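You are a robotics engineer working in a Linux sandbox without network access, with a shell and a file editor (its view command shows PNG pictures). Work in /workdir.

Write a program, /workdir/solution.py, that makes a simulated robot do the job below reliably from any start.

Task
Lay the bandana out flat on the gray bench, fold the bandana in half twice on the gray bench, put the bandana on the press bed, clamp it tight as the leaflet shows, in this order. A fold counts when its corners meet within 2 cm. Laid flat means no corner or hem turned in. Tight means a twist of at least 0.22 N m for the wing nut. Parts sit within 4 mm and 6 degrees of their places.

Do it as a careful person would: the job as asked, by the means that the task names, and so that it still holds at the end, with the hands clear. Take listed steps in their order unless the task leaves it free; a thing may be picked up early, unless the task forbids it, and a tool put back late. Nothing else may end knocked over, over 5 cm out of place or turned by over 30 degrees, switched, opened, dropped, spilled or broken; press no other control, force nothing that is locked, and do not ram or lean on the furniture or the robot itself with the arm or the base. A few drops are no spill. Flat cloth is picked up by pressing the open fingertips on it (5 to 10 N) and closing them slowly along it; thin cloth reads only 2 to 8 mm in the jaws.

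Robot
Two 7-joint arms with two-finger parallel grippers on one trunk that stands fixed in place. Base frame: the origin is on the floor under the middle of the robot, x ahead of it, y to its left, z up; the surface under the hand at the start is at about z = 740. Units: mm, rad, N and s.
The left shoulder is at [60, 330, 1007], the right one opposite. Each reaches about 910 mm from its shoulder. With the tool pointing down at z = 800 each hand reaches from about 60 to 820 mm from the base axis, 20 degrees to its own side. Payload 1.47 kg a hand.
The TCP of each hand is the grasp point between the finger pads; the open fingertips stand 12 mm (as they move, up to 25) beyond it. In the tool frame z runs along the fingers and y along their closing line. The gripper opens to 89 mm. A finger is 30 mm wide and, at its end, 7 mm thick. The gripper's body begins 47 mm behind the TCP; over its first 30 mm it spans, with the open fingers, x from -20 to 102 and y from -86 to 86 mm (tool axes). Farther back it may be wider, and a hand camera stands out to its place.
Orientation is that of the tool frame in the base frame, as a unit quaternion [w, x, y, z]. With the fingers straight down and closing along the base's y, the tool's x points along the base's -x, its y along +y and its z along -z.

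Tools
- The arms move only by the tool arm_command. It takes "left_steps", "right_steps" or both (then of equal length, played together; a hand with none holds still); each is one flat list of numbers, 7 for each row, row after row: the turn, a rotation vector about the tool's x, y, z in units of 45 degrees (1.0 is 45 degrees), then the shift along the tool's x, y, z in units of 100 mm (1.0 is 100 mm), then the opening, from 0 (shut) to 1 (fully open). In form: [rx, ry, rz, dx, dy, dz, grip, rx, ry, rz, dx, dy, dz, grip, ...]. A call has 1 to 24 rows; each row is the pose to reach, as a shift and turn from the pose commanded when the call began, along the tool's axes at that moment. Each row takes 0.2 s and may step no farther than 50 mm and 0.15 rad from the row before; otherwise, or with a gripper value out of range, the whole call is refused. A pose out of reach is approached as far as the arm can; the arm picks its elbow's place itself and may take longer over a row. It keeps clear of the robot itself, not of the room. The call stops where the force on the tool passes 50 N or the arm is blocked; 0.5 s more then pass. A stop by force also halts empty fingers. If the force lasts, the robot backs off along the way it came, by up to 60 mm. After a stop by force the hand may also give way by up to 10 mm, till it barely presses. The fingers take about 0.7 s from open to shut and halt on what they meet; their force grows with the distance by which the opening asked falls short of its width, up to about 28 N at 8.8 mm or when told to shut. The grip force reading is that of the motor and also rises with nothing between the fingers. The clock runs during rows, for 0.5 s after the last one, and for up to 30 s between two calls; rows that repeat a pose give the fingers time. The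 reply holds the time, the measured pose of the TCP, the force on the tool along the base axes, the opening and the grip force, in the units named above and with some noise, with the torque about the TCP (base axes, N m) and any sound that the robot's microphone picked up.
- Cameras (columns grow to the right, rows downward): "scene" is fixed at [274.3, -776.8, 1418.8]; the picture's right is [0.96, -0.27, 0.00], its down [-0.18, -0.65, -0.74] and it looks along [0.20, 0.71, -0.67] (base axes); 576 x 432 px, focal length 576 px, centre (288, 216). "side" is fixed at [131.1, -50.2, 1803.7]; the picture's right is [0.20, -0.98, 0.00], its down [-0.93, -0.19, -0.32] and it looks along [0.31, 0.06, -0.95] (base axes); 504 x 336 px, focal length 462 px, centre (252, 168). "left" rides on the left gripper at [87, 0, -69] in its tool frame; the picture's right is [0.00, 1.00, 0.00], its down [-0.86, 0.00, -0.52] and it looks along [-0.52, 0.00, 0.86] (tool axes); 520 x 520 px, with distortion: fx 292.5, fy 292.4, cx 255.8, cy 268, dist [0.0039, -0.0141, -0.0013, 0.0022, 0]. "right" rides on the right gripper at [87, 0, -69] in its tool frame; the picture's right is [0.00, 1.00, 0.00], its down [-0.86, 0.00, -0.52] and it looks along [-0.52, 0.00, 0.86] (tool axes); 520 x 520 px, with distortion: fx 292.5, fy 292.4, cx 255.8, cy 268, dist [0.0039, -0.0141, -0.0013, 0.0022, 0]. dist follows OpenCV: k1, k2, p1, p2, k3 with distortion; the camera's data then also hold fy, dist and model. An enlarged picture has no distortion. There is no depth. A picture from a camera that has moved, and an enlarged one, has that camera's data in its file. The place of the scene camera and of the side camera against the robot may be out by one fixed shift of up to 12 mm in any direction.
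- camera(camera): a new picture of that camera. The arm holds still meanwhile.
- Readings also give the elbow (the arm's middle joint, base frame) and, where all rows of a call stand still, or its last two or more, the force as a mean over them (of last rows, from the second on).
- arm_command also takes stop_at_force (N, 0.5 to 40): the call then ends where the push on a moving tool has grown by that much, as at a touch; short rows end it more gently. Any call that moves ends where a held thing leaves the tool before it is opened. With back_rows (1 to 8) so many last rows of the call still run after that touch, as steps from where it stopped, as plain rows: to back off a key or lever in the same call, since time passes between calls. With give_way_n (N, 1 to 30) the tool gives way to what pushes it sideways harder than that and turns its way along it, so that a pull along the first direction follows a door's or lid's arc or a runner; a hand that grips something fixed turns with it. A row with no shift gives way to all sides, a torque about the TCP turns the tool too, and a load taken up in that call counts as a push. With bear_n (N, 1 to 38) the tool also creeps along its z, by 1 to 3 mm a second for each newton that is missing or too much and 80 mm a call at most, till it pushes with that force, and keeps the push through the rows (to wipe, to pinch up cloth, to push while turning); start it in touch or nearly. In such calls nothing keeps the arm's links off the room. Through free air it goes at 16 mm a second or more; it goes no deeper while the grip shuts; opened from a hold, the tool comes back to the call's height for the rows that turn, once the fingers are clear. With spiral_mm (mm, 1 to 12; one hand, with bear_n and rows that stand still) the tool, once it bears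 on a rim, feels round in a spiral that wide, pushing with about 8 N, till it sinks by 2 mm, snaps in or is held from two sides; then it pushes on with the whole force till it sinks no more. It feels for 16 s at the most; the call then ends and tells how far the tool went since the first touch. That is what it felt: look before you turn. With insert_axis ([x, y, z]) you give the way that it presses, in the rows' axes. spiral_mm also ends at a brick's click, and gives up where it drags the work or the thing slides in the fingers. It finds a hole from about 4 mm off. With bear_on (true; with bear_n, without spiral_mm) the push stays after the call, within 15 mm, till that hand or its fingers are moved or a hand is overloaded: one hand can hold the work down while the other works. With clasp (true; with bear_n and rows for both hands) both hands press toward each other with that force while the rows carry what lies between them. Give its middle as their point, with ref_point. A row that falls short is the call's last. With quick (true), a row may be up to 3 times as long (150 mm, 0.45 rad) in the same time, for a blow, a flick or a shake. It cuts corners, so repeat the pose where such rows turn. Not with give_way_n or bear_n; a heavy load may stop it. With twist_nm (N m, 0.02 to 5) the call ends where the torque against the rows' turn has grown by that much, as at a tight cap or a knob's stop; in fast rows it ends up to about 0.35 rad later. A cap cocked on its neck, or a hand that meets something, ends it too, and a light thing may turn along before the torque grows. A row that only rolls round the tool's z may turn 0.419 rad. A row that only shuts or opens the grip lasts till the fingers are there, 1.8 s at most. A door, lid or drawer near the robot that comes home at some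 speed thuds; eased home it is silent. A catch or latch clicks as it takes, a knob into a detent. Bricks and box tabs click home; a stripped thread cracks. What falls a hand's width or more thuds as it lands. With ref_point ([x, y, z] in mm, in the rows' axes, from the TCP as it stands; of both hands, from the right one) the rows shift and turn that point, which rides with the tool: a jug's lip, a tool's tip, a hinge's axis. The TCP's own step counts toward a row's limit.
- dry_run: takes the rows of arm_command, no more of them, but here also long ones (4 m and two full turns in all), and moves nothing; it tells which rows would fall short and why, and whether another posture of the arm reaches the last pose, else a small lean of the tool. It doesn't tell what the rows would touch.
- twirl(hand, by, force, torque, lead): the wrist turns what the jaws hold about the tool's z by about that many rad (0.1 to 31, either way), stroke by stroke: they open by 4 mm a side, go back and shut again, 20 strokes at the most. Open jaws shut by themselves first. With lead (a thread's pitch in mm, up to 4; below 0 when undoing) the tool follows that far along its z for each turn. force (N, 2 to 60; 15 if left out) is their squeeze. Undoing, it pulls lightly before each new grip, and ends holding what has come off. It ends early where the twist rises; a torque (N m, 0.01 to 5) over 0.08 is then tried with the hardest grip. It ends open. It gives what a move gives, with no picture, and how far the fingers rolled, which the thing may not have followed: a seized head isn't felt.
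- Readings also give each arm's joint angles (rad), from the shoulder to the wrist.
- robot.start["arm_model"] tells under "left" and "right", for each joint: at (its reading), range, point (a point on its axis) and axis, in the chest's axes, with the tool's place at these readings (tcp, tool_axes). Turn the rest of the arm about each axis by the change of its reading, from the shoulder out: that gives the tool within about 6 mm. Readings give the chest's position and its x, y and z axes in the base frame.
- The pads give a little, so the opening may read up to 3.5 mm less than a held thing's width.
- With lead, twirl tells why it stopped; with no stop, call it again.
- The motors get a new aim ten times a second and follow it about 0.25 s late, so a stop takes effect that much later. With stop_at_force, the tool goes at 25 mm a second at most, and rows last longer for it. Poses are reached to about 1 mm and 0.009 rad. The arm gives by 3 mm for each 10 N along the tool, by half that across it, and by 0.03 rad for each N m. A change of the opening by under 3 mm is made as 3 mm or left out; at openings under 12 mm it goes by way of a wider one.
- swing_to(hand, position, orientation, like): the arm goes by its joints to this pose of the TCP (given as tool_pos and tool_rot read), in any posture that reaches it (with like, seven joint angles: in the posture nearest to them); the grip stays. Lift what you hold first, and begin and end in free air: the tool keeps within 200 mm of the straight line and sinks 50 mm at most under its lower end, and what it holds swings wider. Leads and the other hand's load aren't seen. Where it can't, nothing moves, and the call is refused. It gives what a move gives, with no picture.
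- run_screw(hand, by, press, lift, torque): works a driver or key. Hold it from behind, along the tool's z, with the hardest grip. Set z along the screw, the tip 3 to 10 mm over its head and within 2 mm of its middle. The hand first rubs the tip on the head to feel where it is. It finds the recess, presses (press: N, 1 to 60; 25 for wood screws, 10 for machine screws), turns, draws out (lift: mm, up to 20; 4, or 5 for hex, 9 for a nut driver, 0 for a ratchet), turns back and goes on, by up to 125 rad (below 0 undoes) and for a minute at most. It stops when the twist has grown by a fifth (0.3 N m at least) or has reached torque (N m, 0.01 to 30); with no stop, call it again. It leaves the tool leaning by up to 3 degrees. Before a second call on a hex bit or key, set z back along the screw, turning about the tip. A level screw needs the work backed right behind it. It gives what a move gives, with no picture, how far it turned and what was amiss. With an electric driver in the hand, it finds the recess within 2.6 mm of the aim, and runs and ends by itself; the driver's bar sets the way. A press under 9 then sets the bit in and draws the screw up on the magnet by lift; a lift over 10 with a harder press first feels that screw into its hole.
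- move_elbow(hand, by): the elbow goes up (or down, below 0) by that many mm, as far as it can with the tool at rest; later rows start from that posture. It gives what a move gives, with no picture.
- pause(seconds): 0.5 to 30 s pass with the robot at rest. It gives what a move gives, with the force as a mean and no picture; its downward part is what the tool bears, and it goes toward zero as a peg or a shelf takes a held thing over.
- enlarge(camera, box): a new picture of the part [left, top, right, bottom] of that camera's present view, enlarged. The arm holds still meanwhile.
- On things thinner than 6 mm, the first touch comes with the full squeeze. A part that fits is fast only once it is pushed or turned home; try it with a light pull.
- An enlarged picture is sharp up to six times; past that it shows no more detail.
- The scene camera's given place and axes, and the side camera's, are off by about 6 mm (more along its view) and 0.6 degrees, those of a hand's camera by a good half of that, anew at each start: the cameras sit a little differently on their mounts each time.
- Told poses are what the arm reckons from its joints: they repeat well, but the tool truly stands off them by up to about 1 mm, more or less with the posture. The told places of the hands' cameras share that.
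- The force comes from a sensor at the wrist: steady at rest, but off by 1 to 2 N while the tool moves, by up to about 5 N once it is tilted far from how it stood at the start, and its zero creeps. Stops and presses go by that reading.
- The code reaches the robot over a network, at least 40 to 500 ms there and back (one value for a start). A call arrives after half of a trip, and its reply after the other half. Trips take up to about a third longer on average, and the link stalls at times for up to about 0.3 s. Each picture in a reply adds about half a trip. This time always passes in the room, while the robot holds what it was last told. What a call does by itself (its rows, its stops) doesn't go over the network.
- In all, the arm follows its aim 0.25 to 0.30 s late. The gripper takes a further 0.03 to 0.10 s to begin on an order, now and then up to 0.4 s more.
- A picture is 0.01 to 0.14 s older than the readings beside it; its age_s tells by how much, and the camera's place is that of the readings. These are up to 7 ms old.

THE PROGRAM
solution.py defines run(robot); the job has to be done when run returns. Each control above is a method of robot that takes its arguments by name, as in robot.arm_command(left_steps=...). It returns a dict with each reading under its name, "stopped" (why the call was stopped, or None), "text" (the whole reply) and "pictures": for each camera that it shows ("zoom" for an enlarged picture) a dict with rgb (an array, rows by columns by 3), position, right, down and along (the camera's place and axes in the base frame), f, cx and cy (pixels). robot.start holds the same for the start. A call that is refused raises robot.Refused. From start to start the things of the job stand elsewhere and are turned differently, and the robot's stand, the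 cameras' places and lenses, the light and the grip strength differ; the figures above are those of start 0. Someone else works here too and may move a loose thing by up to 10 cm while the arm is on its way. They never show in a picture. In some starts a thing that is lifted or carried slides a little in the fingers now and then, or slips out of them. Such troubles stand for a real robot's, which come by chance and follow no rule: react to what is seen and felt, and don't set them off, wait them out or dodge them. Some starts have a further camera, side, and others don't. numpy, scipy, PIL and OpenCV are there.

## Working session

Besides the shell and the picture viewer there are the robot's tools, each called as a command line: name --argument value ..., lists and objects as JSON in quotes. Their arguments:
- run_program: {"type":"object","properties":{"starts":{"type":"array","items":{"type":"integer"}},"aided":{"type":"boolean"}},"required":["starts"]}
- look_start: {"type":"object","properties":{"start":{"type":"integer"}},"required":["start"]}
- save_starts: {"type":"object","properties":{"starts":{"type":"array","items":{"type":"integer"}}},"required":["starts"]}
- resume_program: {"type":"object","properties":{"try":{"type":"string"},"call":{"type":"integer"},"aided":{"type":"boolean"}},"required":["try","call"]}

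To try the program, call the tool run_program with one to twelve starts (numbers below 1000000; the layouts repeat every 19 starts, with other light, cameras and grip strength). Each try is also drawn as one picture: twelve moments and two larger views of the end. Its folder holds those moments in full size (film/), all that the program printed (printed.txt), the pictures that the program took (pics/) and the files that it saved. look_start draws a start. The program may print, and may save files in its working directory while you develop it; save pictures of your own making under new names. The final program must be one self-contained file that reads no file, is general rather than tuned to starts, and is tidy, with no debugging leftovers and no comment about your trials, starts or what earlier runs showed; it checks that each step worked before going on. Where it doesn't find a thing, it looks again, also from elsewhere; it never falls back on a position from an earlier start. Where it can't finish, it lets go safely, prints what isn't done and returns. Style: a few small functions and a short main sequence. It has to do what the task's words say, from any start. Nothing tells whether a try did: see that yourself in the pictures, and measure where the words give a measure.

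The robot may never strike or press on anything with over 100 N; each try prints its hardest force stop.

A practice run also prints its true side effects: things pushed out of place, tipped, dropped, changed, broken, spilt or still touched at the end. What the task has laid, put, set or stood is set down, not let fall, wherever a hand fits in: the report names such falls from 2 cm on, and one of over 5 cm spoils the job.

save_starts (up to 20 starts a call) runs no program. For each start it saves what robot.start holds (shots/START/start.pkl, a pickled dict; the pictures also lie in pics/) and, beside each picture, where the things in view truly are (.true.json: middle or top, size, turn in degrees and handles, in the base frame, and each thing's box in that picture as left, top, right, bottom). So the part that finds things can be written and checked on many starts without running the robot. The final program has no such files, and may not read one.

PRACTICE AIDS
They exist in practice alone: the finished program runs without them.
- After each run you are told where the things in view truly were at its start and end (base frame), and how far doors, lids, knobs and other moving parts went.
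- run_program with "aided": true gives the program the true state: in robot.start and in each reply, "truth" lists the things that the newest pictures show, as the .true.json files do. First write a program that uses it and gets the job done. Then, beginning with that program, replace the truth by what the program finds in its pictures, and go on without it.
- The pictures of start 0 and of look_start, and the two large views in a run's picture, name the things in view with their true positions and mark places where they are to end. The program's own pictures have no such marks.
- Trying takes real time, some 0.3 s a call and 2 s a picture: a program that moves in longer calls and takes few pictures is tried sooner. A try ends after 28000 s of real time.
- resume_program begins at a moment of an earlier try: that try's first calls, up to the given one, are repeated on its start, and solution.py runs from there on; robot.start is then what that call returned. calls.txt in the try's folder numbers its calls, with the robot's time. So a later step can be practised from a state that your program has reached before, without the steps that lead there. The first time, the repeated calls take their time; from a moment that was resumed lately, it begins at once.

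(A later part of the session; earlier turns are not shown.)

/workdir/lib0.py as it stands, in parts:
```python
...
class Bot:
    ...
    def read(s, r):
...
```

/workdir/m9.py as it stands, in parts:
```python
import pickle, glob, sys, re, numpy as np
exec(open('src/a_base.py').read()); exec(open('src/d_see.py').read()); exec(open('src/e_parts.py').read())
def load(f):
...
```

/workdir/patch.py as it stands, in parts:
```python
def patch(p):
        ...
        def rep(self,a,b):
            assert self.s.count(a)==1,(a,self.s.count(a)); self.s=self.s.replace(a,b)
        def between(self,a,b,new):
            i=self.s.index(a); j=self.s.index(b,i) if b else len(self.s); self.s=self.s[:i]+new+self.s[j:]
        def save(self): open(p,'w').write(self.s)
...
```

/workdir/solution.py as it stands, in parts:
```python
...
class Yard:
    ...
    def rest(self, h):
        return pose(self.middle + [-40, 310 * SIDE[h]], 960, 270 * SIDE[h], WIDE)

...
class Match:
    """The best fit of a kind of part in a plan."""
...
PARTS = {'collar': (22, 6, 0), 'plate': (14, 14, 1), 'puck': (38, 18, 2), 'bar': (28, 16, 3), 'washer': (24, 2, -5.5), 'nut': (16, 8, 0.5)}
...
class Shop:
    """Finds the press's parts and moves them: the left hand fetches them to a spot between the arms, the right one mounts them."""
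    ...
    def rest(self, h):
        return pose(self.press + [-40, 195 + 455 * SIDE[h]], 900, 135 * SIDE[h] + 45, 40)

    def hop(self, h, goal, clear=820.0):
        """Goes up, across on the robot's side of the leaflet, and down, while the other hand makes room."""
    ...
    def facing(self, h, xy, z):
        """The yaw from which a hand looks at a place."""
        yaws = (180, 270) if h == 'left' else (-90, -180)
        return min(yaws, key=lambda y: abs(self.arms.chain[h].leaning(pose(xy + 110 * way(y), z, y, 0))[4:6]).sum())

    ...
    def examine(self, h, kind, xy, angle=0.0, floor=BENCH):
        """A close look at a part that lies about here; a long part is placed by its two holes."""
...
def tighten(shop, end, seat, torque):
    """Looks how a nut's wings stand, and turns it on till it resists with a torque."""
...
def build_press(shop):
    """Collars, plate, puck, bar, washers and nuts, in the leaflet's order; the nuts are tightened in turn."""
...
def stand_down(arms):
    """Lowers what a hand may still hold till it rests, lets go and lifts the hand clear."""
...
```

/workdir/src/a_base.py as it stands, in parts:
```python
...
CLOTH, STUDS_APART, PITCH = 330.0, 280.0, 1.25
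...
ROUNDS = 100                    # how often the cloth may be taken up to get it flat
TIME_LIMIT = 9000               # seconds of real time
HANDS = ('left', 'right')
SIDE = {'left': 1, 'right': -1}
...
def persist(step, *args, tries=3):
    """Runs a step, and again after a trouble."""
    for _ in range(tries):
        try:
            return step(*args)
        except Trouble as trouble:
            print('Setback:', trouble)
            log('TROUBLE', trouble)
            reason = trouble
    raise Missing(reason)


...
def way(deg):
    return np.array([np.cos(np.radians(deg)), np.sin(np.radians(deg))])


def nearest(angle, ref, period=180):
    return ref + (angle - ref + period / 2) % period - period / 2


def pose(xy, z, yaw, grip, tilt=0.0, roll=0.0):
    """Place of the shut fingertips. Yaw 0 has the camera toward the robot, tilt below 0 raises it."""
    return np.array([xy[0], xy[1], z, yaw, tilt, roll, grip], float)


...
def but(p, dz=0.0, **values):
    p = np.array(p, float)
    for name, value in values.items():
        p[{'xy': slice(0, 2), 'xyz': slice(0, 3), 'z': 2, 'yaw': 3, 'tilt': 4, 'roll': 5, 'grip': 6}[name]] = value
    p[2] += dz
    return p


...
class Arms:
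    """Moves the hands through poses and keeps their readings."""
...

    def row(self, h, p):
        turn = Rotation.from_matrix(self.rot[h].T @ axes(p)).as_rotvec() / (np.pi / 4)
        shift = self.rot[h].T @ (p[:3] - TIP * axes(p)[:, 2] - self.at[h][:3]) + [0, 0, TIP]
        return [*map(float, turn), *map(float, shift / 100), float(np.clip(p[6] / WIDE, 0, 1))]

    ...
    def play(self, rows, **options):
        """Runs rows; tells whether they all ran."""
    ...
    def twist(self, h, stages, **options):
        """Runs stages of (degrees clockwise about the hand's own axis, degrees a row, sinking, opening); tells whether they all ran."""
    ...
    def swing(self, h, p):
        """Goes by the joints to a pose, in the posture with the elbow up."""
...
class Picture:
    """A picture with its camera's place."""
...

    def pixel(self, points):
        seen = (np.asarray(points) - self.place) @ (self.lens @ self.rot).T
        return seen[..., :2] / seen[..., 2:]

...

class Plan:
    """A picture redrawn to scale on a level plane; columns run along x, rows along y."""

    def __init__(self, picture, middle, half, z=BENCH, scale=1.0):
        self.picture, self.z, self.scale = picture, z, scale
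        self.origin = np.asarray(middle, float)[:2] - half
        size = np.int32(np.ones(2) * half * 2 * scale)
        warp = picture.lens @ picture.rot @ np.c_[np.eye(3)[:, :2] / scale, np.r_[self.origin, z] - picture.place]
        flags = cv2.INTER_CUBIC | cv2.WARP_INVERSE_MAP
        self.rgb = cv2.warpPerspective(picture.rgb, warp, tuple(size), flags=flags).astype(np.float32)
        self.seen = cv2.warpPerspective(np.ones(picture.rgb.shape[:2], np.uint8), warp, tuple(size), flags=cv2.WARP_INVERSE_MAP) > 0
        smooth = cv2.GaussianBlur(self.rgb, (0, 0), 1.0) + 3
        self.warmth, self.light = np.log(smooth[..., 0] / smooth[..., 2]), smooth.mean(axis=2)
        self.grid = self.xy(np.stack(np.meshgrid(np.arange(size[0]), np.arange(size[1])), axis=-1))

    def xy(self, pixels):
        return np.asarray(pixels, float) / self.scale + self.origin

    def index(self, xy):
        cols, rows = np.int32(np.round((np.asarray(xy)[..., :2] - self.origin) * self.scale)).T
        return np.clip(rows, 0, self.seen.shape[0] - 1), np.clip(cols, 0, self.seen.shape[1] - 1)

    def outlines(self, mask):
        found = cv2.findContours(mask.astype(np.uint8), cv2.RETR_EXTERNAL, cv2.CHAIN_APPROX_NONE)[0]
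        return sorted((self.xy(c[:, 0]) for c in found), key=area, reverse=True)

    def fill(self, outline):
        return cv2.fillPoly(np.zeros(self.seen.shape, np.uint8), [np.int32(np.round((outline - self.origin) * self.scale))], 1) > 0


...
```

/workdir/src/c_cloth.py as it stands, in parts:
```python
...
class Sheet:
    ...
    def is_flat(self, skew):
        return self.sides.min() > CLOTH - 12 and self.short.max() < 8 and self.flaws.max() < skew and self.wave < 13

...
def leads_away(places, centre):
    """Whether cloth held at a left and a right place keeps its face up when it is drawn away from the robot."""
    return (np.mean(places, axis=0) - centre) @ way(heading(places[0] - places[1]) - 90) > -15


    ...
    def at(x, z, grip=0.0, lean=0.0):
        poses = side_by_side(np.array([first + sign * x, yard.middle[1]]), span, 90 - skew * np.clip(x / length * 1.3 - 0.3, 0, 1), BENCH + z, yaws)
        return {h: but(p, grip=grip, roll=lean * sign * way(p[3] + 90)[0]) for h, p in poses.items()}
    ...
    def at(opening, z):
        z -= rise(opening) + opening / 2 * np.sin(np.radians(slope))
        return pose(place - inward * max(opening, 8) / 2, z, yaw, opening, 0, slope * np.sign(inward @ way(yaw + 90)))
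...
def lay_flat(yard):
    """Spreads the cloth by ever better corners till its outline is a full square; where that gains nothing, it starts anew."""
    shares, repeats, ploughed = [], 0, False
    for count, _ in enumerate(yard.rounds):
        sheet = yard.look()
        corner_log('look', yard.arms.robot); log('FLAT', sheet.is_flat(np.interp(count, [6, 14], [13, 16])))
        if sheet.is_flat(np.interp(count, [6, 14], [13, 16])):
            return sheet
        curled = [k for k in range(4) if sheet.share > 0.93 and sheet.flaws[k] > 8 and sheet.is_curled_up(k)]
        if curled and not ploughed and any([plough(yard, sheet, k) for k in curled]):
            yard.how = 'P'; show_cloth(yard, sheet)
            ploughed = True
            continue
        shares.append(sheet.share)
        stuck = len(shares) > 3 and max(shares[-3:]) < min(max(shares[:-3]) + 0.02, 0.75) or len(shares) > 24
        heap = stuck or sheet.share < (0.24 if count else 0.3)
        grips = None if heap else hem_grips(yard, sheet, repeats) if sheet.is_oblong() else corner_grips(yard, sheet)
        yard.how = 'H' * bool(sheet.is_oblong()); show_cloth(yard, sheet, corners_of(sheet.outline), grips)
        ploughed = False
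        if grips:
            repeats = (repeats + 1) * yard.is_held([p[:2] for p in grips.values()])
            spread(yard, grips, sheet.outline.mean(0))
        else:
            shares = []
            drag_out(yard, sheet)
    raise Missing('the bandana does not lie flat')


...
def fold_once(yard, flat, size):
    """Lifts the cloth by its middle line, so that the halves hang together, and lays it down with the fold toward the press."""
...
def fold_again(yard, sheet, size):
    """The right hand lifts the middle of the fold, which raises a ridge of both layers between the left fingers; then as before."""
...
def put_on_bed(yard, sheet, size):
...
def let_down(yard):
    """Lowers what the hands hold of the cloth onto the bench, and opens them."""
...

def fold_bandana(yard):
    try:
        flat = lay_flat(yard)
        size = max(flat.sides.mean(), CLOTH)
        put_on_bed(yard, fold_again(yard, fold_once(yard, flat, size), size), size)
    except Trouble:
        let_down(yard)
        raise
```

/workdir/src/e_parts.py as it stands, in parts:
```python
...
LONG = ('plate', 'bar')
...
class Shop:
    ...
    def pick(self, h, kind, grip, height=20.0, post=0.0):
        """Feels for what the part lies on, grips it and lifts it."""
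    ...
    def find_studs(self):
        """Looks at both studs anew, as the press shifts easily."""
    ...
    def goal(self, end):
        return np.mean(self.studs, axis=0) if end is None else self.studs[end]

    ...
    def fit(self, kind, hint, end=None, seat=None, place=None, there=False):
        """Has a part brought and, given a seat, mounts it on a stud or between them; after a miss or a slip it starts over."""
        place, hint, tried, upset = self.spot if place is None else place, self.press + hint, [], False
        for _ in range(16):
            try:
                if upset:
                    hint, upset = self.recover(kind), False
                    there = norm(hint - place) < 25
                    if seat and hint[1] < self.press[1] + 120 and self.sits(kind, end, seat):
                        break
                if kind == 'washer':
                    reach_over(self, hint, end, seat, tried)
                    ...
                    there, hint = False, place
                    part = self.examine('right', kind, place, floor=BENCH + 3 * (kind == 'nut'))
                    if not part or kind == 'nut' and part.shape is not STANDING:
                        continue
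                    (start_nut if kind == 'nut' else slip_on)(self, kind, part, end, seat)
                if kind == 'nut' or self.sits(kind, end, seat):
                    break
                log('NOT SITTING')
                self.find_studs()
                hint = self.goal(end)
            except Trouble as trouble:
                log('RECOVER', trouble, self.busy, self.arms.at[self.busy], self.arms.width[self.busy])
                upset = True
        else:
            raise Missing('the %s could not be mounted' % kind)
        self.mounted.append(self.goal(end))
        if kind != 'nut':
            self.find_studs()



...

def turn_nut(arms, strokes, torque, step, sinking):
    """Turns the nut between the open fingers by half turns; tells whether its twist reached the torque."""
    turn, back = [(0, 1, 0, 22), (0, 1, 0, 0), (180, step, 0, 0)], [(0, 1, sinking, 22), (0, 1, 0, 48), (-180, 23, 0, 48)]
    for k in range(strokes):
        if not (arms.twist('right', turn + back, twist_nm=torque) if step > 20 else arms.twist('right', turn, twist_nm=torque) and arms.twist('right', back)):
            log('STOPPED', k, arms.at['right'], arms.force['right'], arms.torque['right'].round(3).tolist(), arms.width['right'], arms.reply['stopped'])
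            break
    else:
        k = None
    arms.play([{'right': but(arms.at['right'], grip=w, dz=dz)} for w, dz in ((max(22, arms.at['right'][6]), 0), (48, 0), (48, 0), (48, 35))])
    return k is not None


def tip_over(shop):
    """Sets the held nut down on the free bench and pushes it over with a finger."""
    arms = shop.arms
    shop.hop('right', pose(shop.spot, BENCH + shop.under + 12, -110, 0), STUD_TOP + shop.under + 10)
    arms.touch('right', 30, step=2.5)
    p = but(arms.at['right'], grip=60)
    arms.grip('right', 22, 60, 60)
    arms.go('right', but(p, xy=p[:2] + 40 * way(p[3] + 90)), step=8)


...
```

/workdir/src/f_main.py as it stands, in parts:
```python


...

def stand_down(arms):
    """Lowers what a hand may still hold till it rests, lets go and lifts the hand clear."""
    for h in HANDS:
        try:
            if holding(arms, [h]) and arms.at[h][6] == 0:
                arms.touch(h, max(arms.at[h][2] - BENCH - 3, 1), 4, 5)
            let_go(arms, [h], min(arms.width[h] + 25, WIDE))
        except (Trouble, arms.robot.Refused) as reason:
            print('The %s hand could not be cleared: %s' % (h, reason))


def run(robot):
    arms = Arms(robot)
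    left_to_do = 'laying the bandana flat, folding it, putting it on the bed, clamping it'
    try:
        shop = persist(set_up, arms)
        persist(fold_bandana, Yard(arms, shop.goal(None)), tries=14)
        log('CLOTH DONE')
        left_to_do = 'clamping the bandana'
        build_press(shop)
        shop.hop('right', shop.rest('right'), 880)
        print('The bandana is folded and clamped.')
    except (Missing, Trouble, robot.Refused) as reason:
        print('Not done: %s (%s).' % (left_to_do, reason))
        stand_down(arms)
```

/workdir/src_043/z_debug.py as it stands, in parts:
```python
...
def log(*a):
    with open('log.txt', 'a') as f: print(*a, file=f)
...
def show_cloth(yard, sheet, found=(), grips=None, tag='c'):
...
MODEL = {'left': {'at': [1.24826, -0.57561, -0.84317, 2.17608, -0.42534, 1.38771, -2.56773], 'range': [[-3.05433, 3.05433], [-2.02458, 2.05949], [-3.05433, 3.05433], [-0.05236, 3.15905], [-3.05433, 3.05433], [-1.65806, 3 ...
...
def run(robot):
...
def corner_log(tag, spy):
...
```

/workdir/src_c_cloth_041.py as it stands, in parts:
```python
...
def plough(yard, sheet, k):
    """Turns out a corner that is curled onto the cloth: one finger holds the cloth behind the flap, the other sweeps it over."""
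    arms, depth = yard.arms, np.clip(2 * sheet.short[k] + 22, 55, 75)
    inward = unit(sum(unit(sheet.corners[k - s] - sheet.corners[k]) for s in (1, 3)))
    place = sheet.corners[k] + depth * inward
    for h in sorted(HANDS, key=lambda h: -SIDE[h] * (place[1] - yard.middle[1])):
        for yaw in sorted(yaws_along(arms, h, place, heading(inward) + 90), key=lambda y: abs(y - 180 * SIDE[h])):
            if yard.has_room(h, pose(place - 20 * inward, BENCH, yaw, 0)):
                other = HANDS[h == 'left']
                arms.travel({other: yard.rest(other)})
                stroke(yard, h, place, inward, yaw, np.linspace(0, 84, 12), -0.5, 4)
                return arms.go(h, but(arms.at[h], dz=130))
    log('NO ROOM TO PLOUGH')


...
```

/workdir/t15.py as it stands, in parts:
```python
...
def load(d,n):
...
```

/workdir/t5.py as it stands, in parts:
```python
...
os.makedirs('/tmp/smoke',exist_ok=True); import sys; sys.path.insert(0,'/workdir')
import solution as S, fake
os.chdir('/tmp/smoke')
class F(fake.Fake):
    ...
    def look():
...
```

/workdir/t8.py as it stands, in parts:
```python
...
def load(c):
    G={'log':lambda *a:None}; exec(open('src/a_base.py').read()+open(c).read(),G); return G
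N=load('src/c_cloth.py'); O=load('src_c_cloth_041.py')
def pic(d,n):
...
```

```bash
cd /workdir; for r in 040 042 043; do echo $r; find runs/${r}_* -type f -printf '%TT %p\n' | sort | (head -1; tail -1); find runs/${r}_* -printf '%CT %p\n' | sort | (head -1; tail -1); done; ls runs | tail -5; ls -la --time-style=full-iso runs/043_start114/film* | head -8;  find . -maxdepth 2 -newermt '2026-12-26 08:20' ! -newermt '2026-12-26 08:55' -not -path './runs/*' -printf '%TT %p\n' | sort | head -20
```

```text
040
00:00:00.0000000000 runs/040_start57/calls.txt
05:03:55.6169827720 runs/040_start75/printed.txt
03:03:22.9825080730 runs/040_start57/solution.py
05:06:27.8979922560 runs/040_start75
042
00:00:00.0000000000 runs/042_start100/calls.txt
08:28:15.9877344510 runs/042_start110/printed.txt
06:27:06.9783908390 runs/042_start105/solution.py
08:31:13.7585795980 runs/042_start110
043
00:00:00.0000000000 runs/043_start101/calls.txt
09:42:41.1227845610 runs/043_start117/printed.txt
08:47:13.0839861540 runs/043_start112/solution.py
09:44:59.2467911640 runs/043_start117
043_start114
043_start115
043_start116
043_start117
043_start118
-rw-r--r-- 1 agent agent 1322520 1970-01-01 00:00:00.000000000 +0000 runs/043_start114/film.png

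runs/043_start114/film:
total 2580
drwxr-xr-x 2 agent agent   4096 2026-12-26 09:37:42.362770278 +0000 .
drwxr-xr-x 4 agent agent   4096 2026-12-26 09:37:42.570770288 +0000 ..
-rw-r--r-- 1 agent agent 250755 1970-01-01 00:00:00.000000000 +0000 00_0s.png
-rw-r--r-- 1 agent agent 212319 1970-01-01 00:00:00.000000000 +0000 01_46s.png
08:33:39.1392320740 ./t10.py
08:33:39.5985865700 ./t11.py
08:36:06.7196025550 ./t12.py
08:40:41.2200988520 ./t13.py
08:42:21.7826115330 ./t14.py
08:42:22.0736199850 ./nuts.pkl
08:43:12.6510073220 ./src_042/a_base.py
08:43:12.6510762120 ./src_042/d_see.py
08:43:12.6511062120 ./src_042/e_parts.py
08:43:12.6511401020 ./src_042/z_debug.py
08:43:12.6520858630 ./src_042
08:43:12.6520858630 ./src_042/c_cloth.py
08:43:12.6522418230 ./src_042/f_main.py
08:43:12.6695681490 ./src/d_see.py
08:44:57.9429436390 ./src/z_debug.py
08:45:04.1162017870 ./t15.py
08:49:47.2026328270 ./runs
```

```bash
cd /workdir; cat > /tmp/ed4.py <<'EOF'
import sys; sys.path.insert(0,'/workdir')
from patch import patch
f=patch('src/a_base.py')
f.rep("TIME_LIMIT = 9000  ", "TIME_LIMIT = 9600  ")
f.rep('''    def row(self, h, p):''','''    def report(self, news):
        print('%.0f s: %s' % (self.reply['clock'], news))

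    def row(self, h, p):''')
f.save()
f=patch('src/c_cloth.py')
f.between("def fold_bandana(", None, '''def fold_bandana(yard):
    """Flat, folded twice and on the bed; after a trouble the cloth is left on the bench, to start over."""
    try:
        flat = lay_flat(yard)
        yard.arms.report('the bandana lies flat')
        size = max(flat.sides.mean(), CLOTH)
        quarter = fold_again(yard, fold_once(yard, flat, size), size)
        yard.arms.report('the bandana is folded twice')
        put_on_bed(yard, quarter, size)
        yard.arms.report('the bandana is on the bed')
    except Trouble:
        let_down(yard)
        raise
''')
f.rep('''        sheet = yard.look()
        corner_log('look', yard.arms.robot); log('FLAT', sheet.is_flat(np.interp(count, [6, 14], [13, 16])))
''','''        sheet = yard.look()
        corner_log('look', yard.arms.robot)
''')
f.save()
f=patch('src/e_parts.py')
f.rep("for _ in range(16):", "for _ in range(24):")
f.rep('''                upset = True
''','''                print('Setback:', trouble)
                upset = True
''')
f.rep('''        self.mounted.append(self.goal(end))
''','''        self.arms.report('the %s is mounted' % kind)
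        self.mounted.append(self.goal(end))
''')
f.rep("            self.find_studs()\n\n\n\n# ---", "            self.find_studs()\n\n\n# ---")
f.save()
f=patch('src/f_main.py')
f.rep("        print('The bandana is folded and clamped.')\n    except (Missing, Trouble, robot.Refused) as reason:", "        arms.report('the bandana is clamped tight')\n    except Exception as reason:")
f.rep("except (Trouble, arms.robot.Refused) as reason", "except (Trouble, Missing) as reason")
f.save()
EOF
python3 /tmp/ed4.py
cat > tidy.py <<'EOF'
import glob, ast, builtins, sys
head='"""Lays a bandana flat, folds it twice, puts it on a press bed and clamps it as the press\'s leaflet shows."""\n'
src=head+''.join(open(f).read() for f in sorted(glob.glob('/workdir/src/[a-f]*.py')))
lines=[l for l in src.split('\n') if not l.strip().startswith(('log(','corner_log(','show_cloth(','yard.how'))]
src='\n'.join(lines).rstrip('\n')+'\n'
tree=ast.parse(src)
open('/workdir/solution.py','w').write(src)
defined={n.name for n in ast.walk(tree) if isinstance(n,(ast.FunctionDef,ast.ClassDef))}|{n.id for n in ast.walk(tree) if isinstance(n,ast.Name) and isinstance(n.ctx,ast.Store)}|{a.arg for n in ast.walk(tree) if isinstance(n,ast.arguments) for a in n.args+[x for x in (n.vararg,n.kwarg) if x]+n.kwonlyargs}|{n.name for n in ast.walk(tree) if isinstance(n,ast.ExceptHandler)}|set(dir(builtins))|{'np','cv2','time','Rotation'}
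loads={n.id for n in ast.walk(tree) if isinstance(n,ast.Name) and isinstance(n.ctx,ast.Load)}
attrs={n.attr for n in ast.walk(tree) if isinstance(n,ast.Attribute) and isinstance(n.ctx,ast.Load)}
print('undefined',loads-defined)
print('unused defs',[n.name for n in ast.walk(tree) if isinstance(n,(ast.FunctionDef,ast.ClassDef)) and n.name not in loads|attrs and not n.name.startswith('__')])
print('unused attrs',{n.attr for n in ast.walk(tree) if isinstance(n,ast.Attribute) and isinstance(n.ctx,ast.Store)}-attrs)
print('unused globals',{t.id for n in tree.body if isinstance(n,ast.Assign) for t in ast.walk(n.targets[0]) if isinstance(t,ast.Name)}-loads)
for f in ast.walk(tree):
    if isinstance(f,ast.FunctionDef):
        st={n.id for n in ast.walk(f) if isinstance(n,ast.Name) and isinstance(n.ctx,ast.Store)}|{a.arg for a in f.args.args}; ld={n.id for n in ast.walk(f) if isinstance(n,ast.Name) and isinstance(n.ctx,ast.Load)}
        if st-ld-{'_','self'}: print(f.name,'unused',st-ld-{'_','self'})
import symtable
def walk(t):
    for s in t.get_symbols():
        if t.get_type()=='function' and s.is_global() and s.is_referenced() and s.get_name() not in G: print('bad global',t.get_name(),s.get_name())
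    for c in t.get_children(): walk(c)
T=symtable.symtable(src,'s','exec'); G={s.get_name() for s in T.get_symbols() if s.is_assigned() or s.is_imported() or s.is_namespace()}|set(dir(builtins)); walk(T)
print(len(lines),'lines; longest',max(map(len,lines)))
EOF
python3 tidy.py; python3 - <<'EOF'
import re
s=open('/workdir/t5.py').read()
s=s.replace("import solution as S, fake","import solution as S, fake\nexec([l for l in open('/workdir/src/z_debug.py') if l.startswith('MODEL')][0]); S.MODEL=MODEL")
open('/workdir/t5.py','w').write(s)
EOF
python3 t5.py 2>&1 | tail -22; python3 - <<'EOF'
import pickle
s=pickle.load(open('/workdir/shots/0/start.pkl','rb')); print([k for k in s])
EOF
head -5 runs/043_start114/calls.txt; ls runs/043_start114/pics | head -5
```

```text
undefined set()
unused defs ['on_level']
unused attrs set()
unused globals set()
1508 lines; longest 187
410
0 flat ok
0 f2 trouble the second fold is not true
0 down ok
0 bed ok
736 s: the bandana lies flat
0 all trouble the first fold is not true
1 flat ok
1 f2 trouble the second fold is not true
1 down ok
1 bed ok
698 s: the bandana lies flat
1 all trouble the first fold is not true
2 flat ok
2 f2 trouble the second fold is not true
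2 down ok
2 bed ok
418 s: the bandana lies flat
2 all trouble the first fold is not true
['stopped', 'text', 'clock', 'left_tool_pos', 'left_tool_rot', 'left_wrist_force', 'left_torque', 'left_width', 'left_finger_force', 'left_joint angles', 'left_elbow', 'right_tool_pos', 'right_tool_rot', 'right_wrist_force', 'right_torque', 'right_width', 'right_finger_force', 'right_joint angles', 'right_elbow', 'chest position', 'chest axes', 'pictures', 'arm_model']
1 3.6 s swing_to
2 7.5 s swing_to
3 8.7 s arm_command
4 8.9 s enlarge
5 14.5 s arm_command
000_left.json
000_left.png
000_right.json
000_right.png
000_scene.json
```

```bash
cd /workdir; grep -n "\.pixel(\|\.ray(\|on_level" solution.py; python3 - <<'EOF'
from patch import patch
f=patch('/workdir/src/a_base.py')
i=f.s.index("    def pixel(self, points):"); j=f.s.index("class Plan:")
body=f.s[i:j]; f.s=f.s[:i].rstrip('\n')+'\n\n\n'+f.s[j:]; f.save()
g=patch('/workdir/src/z_debug.py'); g.s+="class Picture(Picture):\n"+body; g.save()
EOF
python3 tidy.py; cat > t20.py <<'EOF'
import sys; sys.path.insert(0,'/workdir')
import pickle, cv2, numpy as np, solution as S, fake, random, traceback
exec([l for l in open('/workdir/src/z_debug.py') if l.startswith('MODEL')][0])
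random.seed(int(sys.argv[1]))
state={'kind':'nut'}
class F(fake.Fake):
    def arm_command(s, **kw):
        r=super().arm_command(**kw); r['stopped']=None
        for h in ('left','right'):
            if r[h+'_width']<0.1: s.r[h+'_width']=r[h+'_width']=S.PARTS[state['kind']][0]*(random.random()>0.02)
        if kw.get('twist_nm',0) in (0.1,0.3) and random.random()<0.5: r['stopped']='twist'
        if kw.get('stop_at_force')==3 and len(kw.get('right_steps',[]))>80 and state['kind']=='nut': r['stopped']='touch'
        return r
rob=F(0); arms=S.Arms(rob)
d=pickle.load(open('/workdir/runs/043_start114/p299.pkl','rb'))[0]; d['rgb']=cv2.imread('/workdir/runs/043_start114/p299.png')[...,::-1].copy()
PL=S.Plan(S.Picture(d),(244,288),38,752,3)
class M: pass
def closer(self,h,kind,xy,z,yaw=None):
    turn=self.facing(h,xy,z+66) if yaw is None else yaw
    self.hop(h,S.pose(xy+87*S.way(turn),z+66,turn,40),845)
    m=M(); m.xy=np.array(xy,float); m.z=z; m.plan=PL; m.angle=random.uniform(0,360); m.shape=random.choice([S.STANDING,S.LYING]); return m
S.Shop.closer=closer
S.Shop.scan=lambda self,h,kind,xy: self.examine(h,kind,xy)
S.Shop.sits=lambda self,k,e,s: (setattr(self,'top',s+16),True)[1]
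fit=S.Shop.fit
def fit2(self,kind,*a,**k): state['kind']=kind; return fit(self,kind,*a,**k)
S.Shop.fit=fit2
class MM:
    def __init__(s,plan,*a,**k): s.score=0.6; s.xy=plan.grid.mean((0,1)); s.size=1
S.Match=MM
S.Arms.close_up=lambda *a: S.Picture(d)
for h in S.HANDS: arms.swing(h,S.pose((420,300*S.SIDE[h]),1050,180*S.SIDE[h],89))
press=np.array([433.,-335]); shop=S.Shop(arms,press); shop.studs=[press-[140,0],press+[140,0]]
try: S.build_press(shop)
except S.Missing as e: print('missing',e)
except Exception: traceback.print_exc()
for t in (0,1):
    try: S.tighten(shop,t,810,0.3); print('tight')
    except S.Trouble as e: print(e)
arms.deadline=0
try: shop.hop('right',shop.rest('right'),880)
except S.Missing as e: print(e); S.stand_down(arms)
EOF
python3 t20.py 1 2>&1 | uniq -c | tail -30; python3 -c "
import sys; sys.path.insert(0,'/workdir')
import solution as S, fake
class F(fake.Fake):
    def arm_command(s,**k):
        r=super().arm_command(**k); r['stopped']=None; return r
S.run(F(0))"
```

```text
309:    def on_level(self, pixel, z):
310:        ray = self.ray(pixel)
undefined set()
unused defs []
unused attrs set()
unused globals set()
1497 lines; longest 187
      1 88 s: the collar is mounted
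      1 144 s: the collar is mounted
      1 179 s: the plate is mounted
      1 238 s: the puck is mounted
      1 306 s: the bar is mounted
      1 333 s: the washer is mounted
      1 358 s: the washer is mounted
      1 458 s: the nut is mounted
      1 547 s: the nut is mounted
      2 tight
      1 the time is up
Setback: a camera could not be checked
Setback: a camera could not be checked
Setback: a camera could not be checked
Not done: laying the bandana flat, folding it, putting it on the bed, clamping it (a camera could not be checked).
```

```bash
cd /workdir; awk 'length>150 {print FILENAME":"FNR": "$0}' src/[a-f]*.py | grep -v "  log(\|corner_log\|show_cloth" | cut -c1-230; grep -n "#" solution.py | grep -v "# ---" | cut -c1-150
```

```text
src/a_base.py:257:             reply = self.robot.swing_to(hand=h, position=list(map(float, p[:3] - TIP * axes(p)[:, 2])), orientation=[w, x, y, z], like=list(map(float, like)))
src/c_cloth.py:357:     arms.travel(at(0, high), at(0, high - 15), at(0, high - 30), at(20, high - 70), at(high - 110, 65), at(length - 27, 22, 0, 28), at(length - 45, 4, 0, 28), at(length - 45, 3), step=28)
src/c_cloth.py:380:     """Turns out a corner that is curled onto the cloth: one finger holds the cloth behind the flap, the other sweeps it over; tells whether there was room."""
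src/c_cloth.py:440:             cost = flaws[left] + 2 * flaws[right] if leads_away([grips[h][:2] for h in HANDS], sheet.middle) else 1.6 + 0.7 * flaws.sum() + 0.3 * abs(along[1])
src/e_parts.py:322:         shop.hop(h, but(aim, xy=aim[:2] + offset, z=top + shop.under + 3, yaw=aim[3] + 0.25 * (k % 3 - 1) * (k > 1)), 0 if k else STUD_TOP + shop.under + 8)
src/e_parts.py:344:     shop.pick('right', kind, pose(part.xy, part.z, nearest(part.angle + across, yaw) if kind in LONG else yaw, PARTS[kind][0] + 10), 18 if across else 3)
src/e_parts.py:389:     ring, pin = Match(Plan(picture, held, 20, z, 6), 'washer', sizes=(0.96, 1, 1.04)), Match(Plan(picture, stud, 12, STUD_TOP, 6), 'stud', sizes=(0.96, 1.04))
src/e_parts.py:402:         if not (arms.twist('right', turn + back, twist_nm=torque) if step > 20 else arms.twist('right', turn, twist_nm=torque) and arms.twist('right', back)):
10:TIP = 25.0                      # shut fingertips beyond the TCP
12:ROUNDS = 100                    # how often the cloth may be taken up to get it flat
13:TIME_LIMIT = 9600               # seconds of real time
954:# Outlines from above, as lines in the complex plane; a lying nut's wings point along the real axis.
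1009:# Width between the jaws, height of the face that is looked at, and how high the fingertips grip over what the part lies on.
1012:POSTS = {'collar': 6, 'washer': 8}          # how high the parts board holds them
1013:CORNER = 14.6                               # from the middle of a fingertip to its corner
1014:# Where to look, from the middle of the press: the parts board and all round it, the free bench, and the press.
```

```bash
cd /workdir; cp solution.py /tmp/before.py; python3 - <<'EOF'
from patch import patch
f=patch('src/a_base.py')
f.rep("[:, 2])), orientation=[w, x, y, z], like", "[:, 2])),\n                                        orientation=[w, x, y, z], like"); f.save()
f=patch('src/c_cloth.py')
f.rep("at(high - 110, 65), at(length - 27", "at(high - 110, 65),\n                at(length - 27")
f.rep("the other sweeps it over; tells whether there was room.", "the other sweeps it over.\n    Tells whether there was room.")
f.rep("""            cost = flaws[left] + 2 * flaws[right] if leads_away([grips[h][:2] for h in HANDS], sheet.middle) else 1.6""",
"""            away = leads_away([grips[h][:2] for h in HANDS], sheet.middle)
            cost = flaws[left] + 2 * flaws[right] if away else 1.6""")
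f.save()
f=patch('src/e_parts.py')
f.rep("""        shop.hop(h, but(aim, xy=aim[:2] + offset, z=top + shop.under + 3, yaw=aim[3] + 0.25 * (k % 3 - 1) * (k > 1)), 0 if k""",
"""        over = but(aim, xy=aim[:2] + offset, z=top + shop.under + 3, yaw=aim[3] + 0.25 * (k % 3 - 1) * (k > 1))
        shop.hop(h, over, 0 if k""")
f.rep("""    shop.pick('right', kind, pose(part.xy, part.z, nearest(part.angle + across, yaw) if kind in LONG else yaw, PARTS[kind][0] + 10), 18""",
"""    grip = pose(part.xy, part.z, nearest(part.angle + across, yaw) if kind in LONG else yaw, PARTS[kind][0] + 10)
    shop.pick('right', kind, grip, 18""")
f.rep("""    ring, pin = Match(Plan(picture, held, 20, z, 6), 'washer', sizes=(0.96, 1, 1.04)), Match(""",
"""    ring = Match(Plan(picture, held, 20, z, 6), 'washer', sizes=(0.96, 1, 1.04))
    pin = Match(""")
f.between("def turn_nut(", "def tip_over(", '''def turn_nut(arms, strokes, torque, step, sinking):
    """Turns the nut between the open fingers by half turns; tells whether its twist reached the torque."""
    turn, back = [(0, 1, 0, 22), (0, 1, 0, 0), (180, step, 0, 0)], [(0, 1, sinking, 22), (0, 1, 0, 48), (-180, 23, 0, 48)]
    calls = [(turn + back, {'twist_nm': torque})] if step > 20 else [(turn, {'twist_nm': torque}), (back, {})]
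    stopped = not all(arms.twist('right', stages, **options) for stages, options in strokes * calls)
    arms.play([{'right': but(arms.at['right'], grip=w, dz=dz)} for w, dz in ((max(22, arms.at['right'][6]), 0), (48, 0), (48, 0), (48, 35))])
    return stopped


''')
f.save()
EOF
python3 tidy.py; diff /tmp/before.py solution.py | grep -c '^>' ; python3 t20.py 2 2>&1 | uniq -c | tail -14; python3 t5.py 2>&1 | tail -7; cp solution.py tidy_044.py; sed -n '/^def stand_down/,$p' solution.py
```

```text
undefined set()
unused defs []
unused attrs set()
unused globals set()
1501 lines; longest 148
17
      1 88 s: the collar is mounted
      1 144 s: the collar is mounted
      1 179 s: the plate is mounted
      1 238 s: the puck is mounted
      1 306 s: the bar is mounted
      1 333 s: the washer is mounted
      1 Setback: the washer is not in the hand
     23 Setback: the washer was not on a post
      1 missing the washer could not be mounted
      2 tight
      1 the time is up
1 all trouble the first fold is not true
2 flat ok
2 f2 trouble the second fold is not true
2 down ok
2 bed ok
498 s: the bandana lies flat
2 all trouble the first fold is not true
def stand_down(arms):
    """Lowers what a hand may still hold till it rests, lets go and lifts the hand clear."""
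    for h in HANDS:
        try:
            if holding(arms, [h]) and arms.at[h][6] == 0:
                arms.touch(h, max(arms.at[h][2] - BENCH - 3, 1), 4, 5)
            let_go(arms, [h], min(arms.width[h] + 25, WIDE))
        except (Trouble, Missing) as reason:
            print('The %s hand could not be cleared: %s' % (h, reason))


def run(robot):
    arms = Arms(robot)
    left_to_do = 'laying the bandana flat, folding it, putting it on the bed, clamping it'
    try:
        shop = persist(set_up, arms)
        persist(fold_bandana, Yard(arms, shop.goal(None)), tries=14)
        left_to_do = 'clamping the bandana'
        build_press(shop)
        shop.hop('right', shop.rest('right'), 880)
        arms.report('the bandana is clamped tight')
    except Exception as reason:
        print('Not done: %s (%s).' % (left_to_do, reason))
        stand_down(arms)
```

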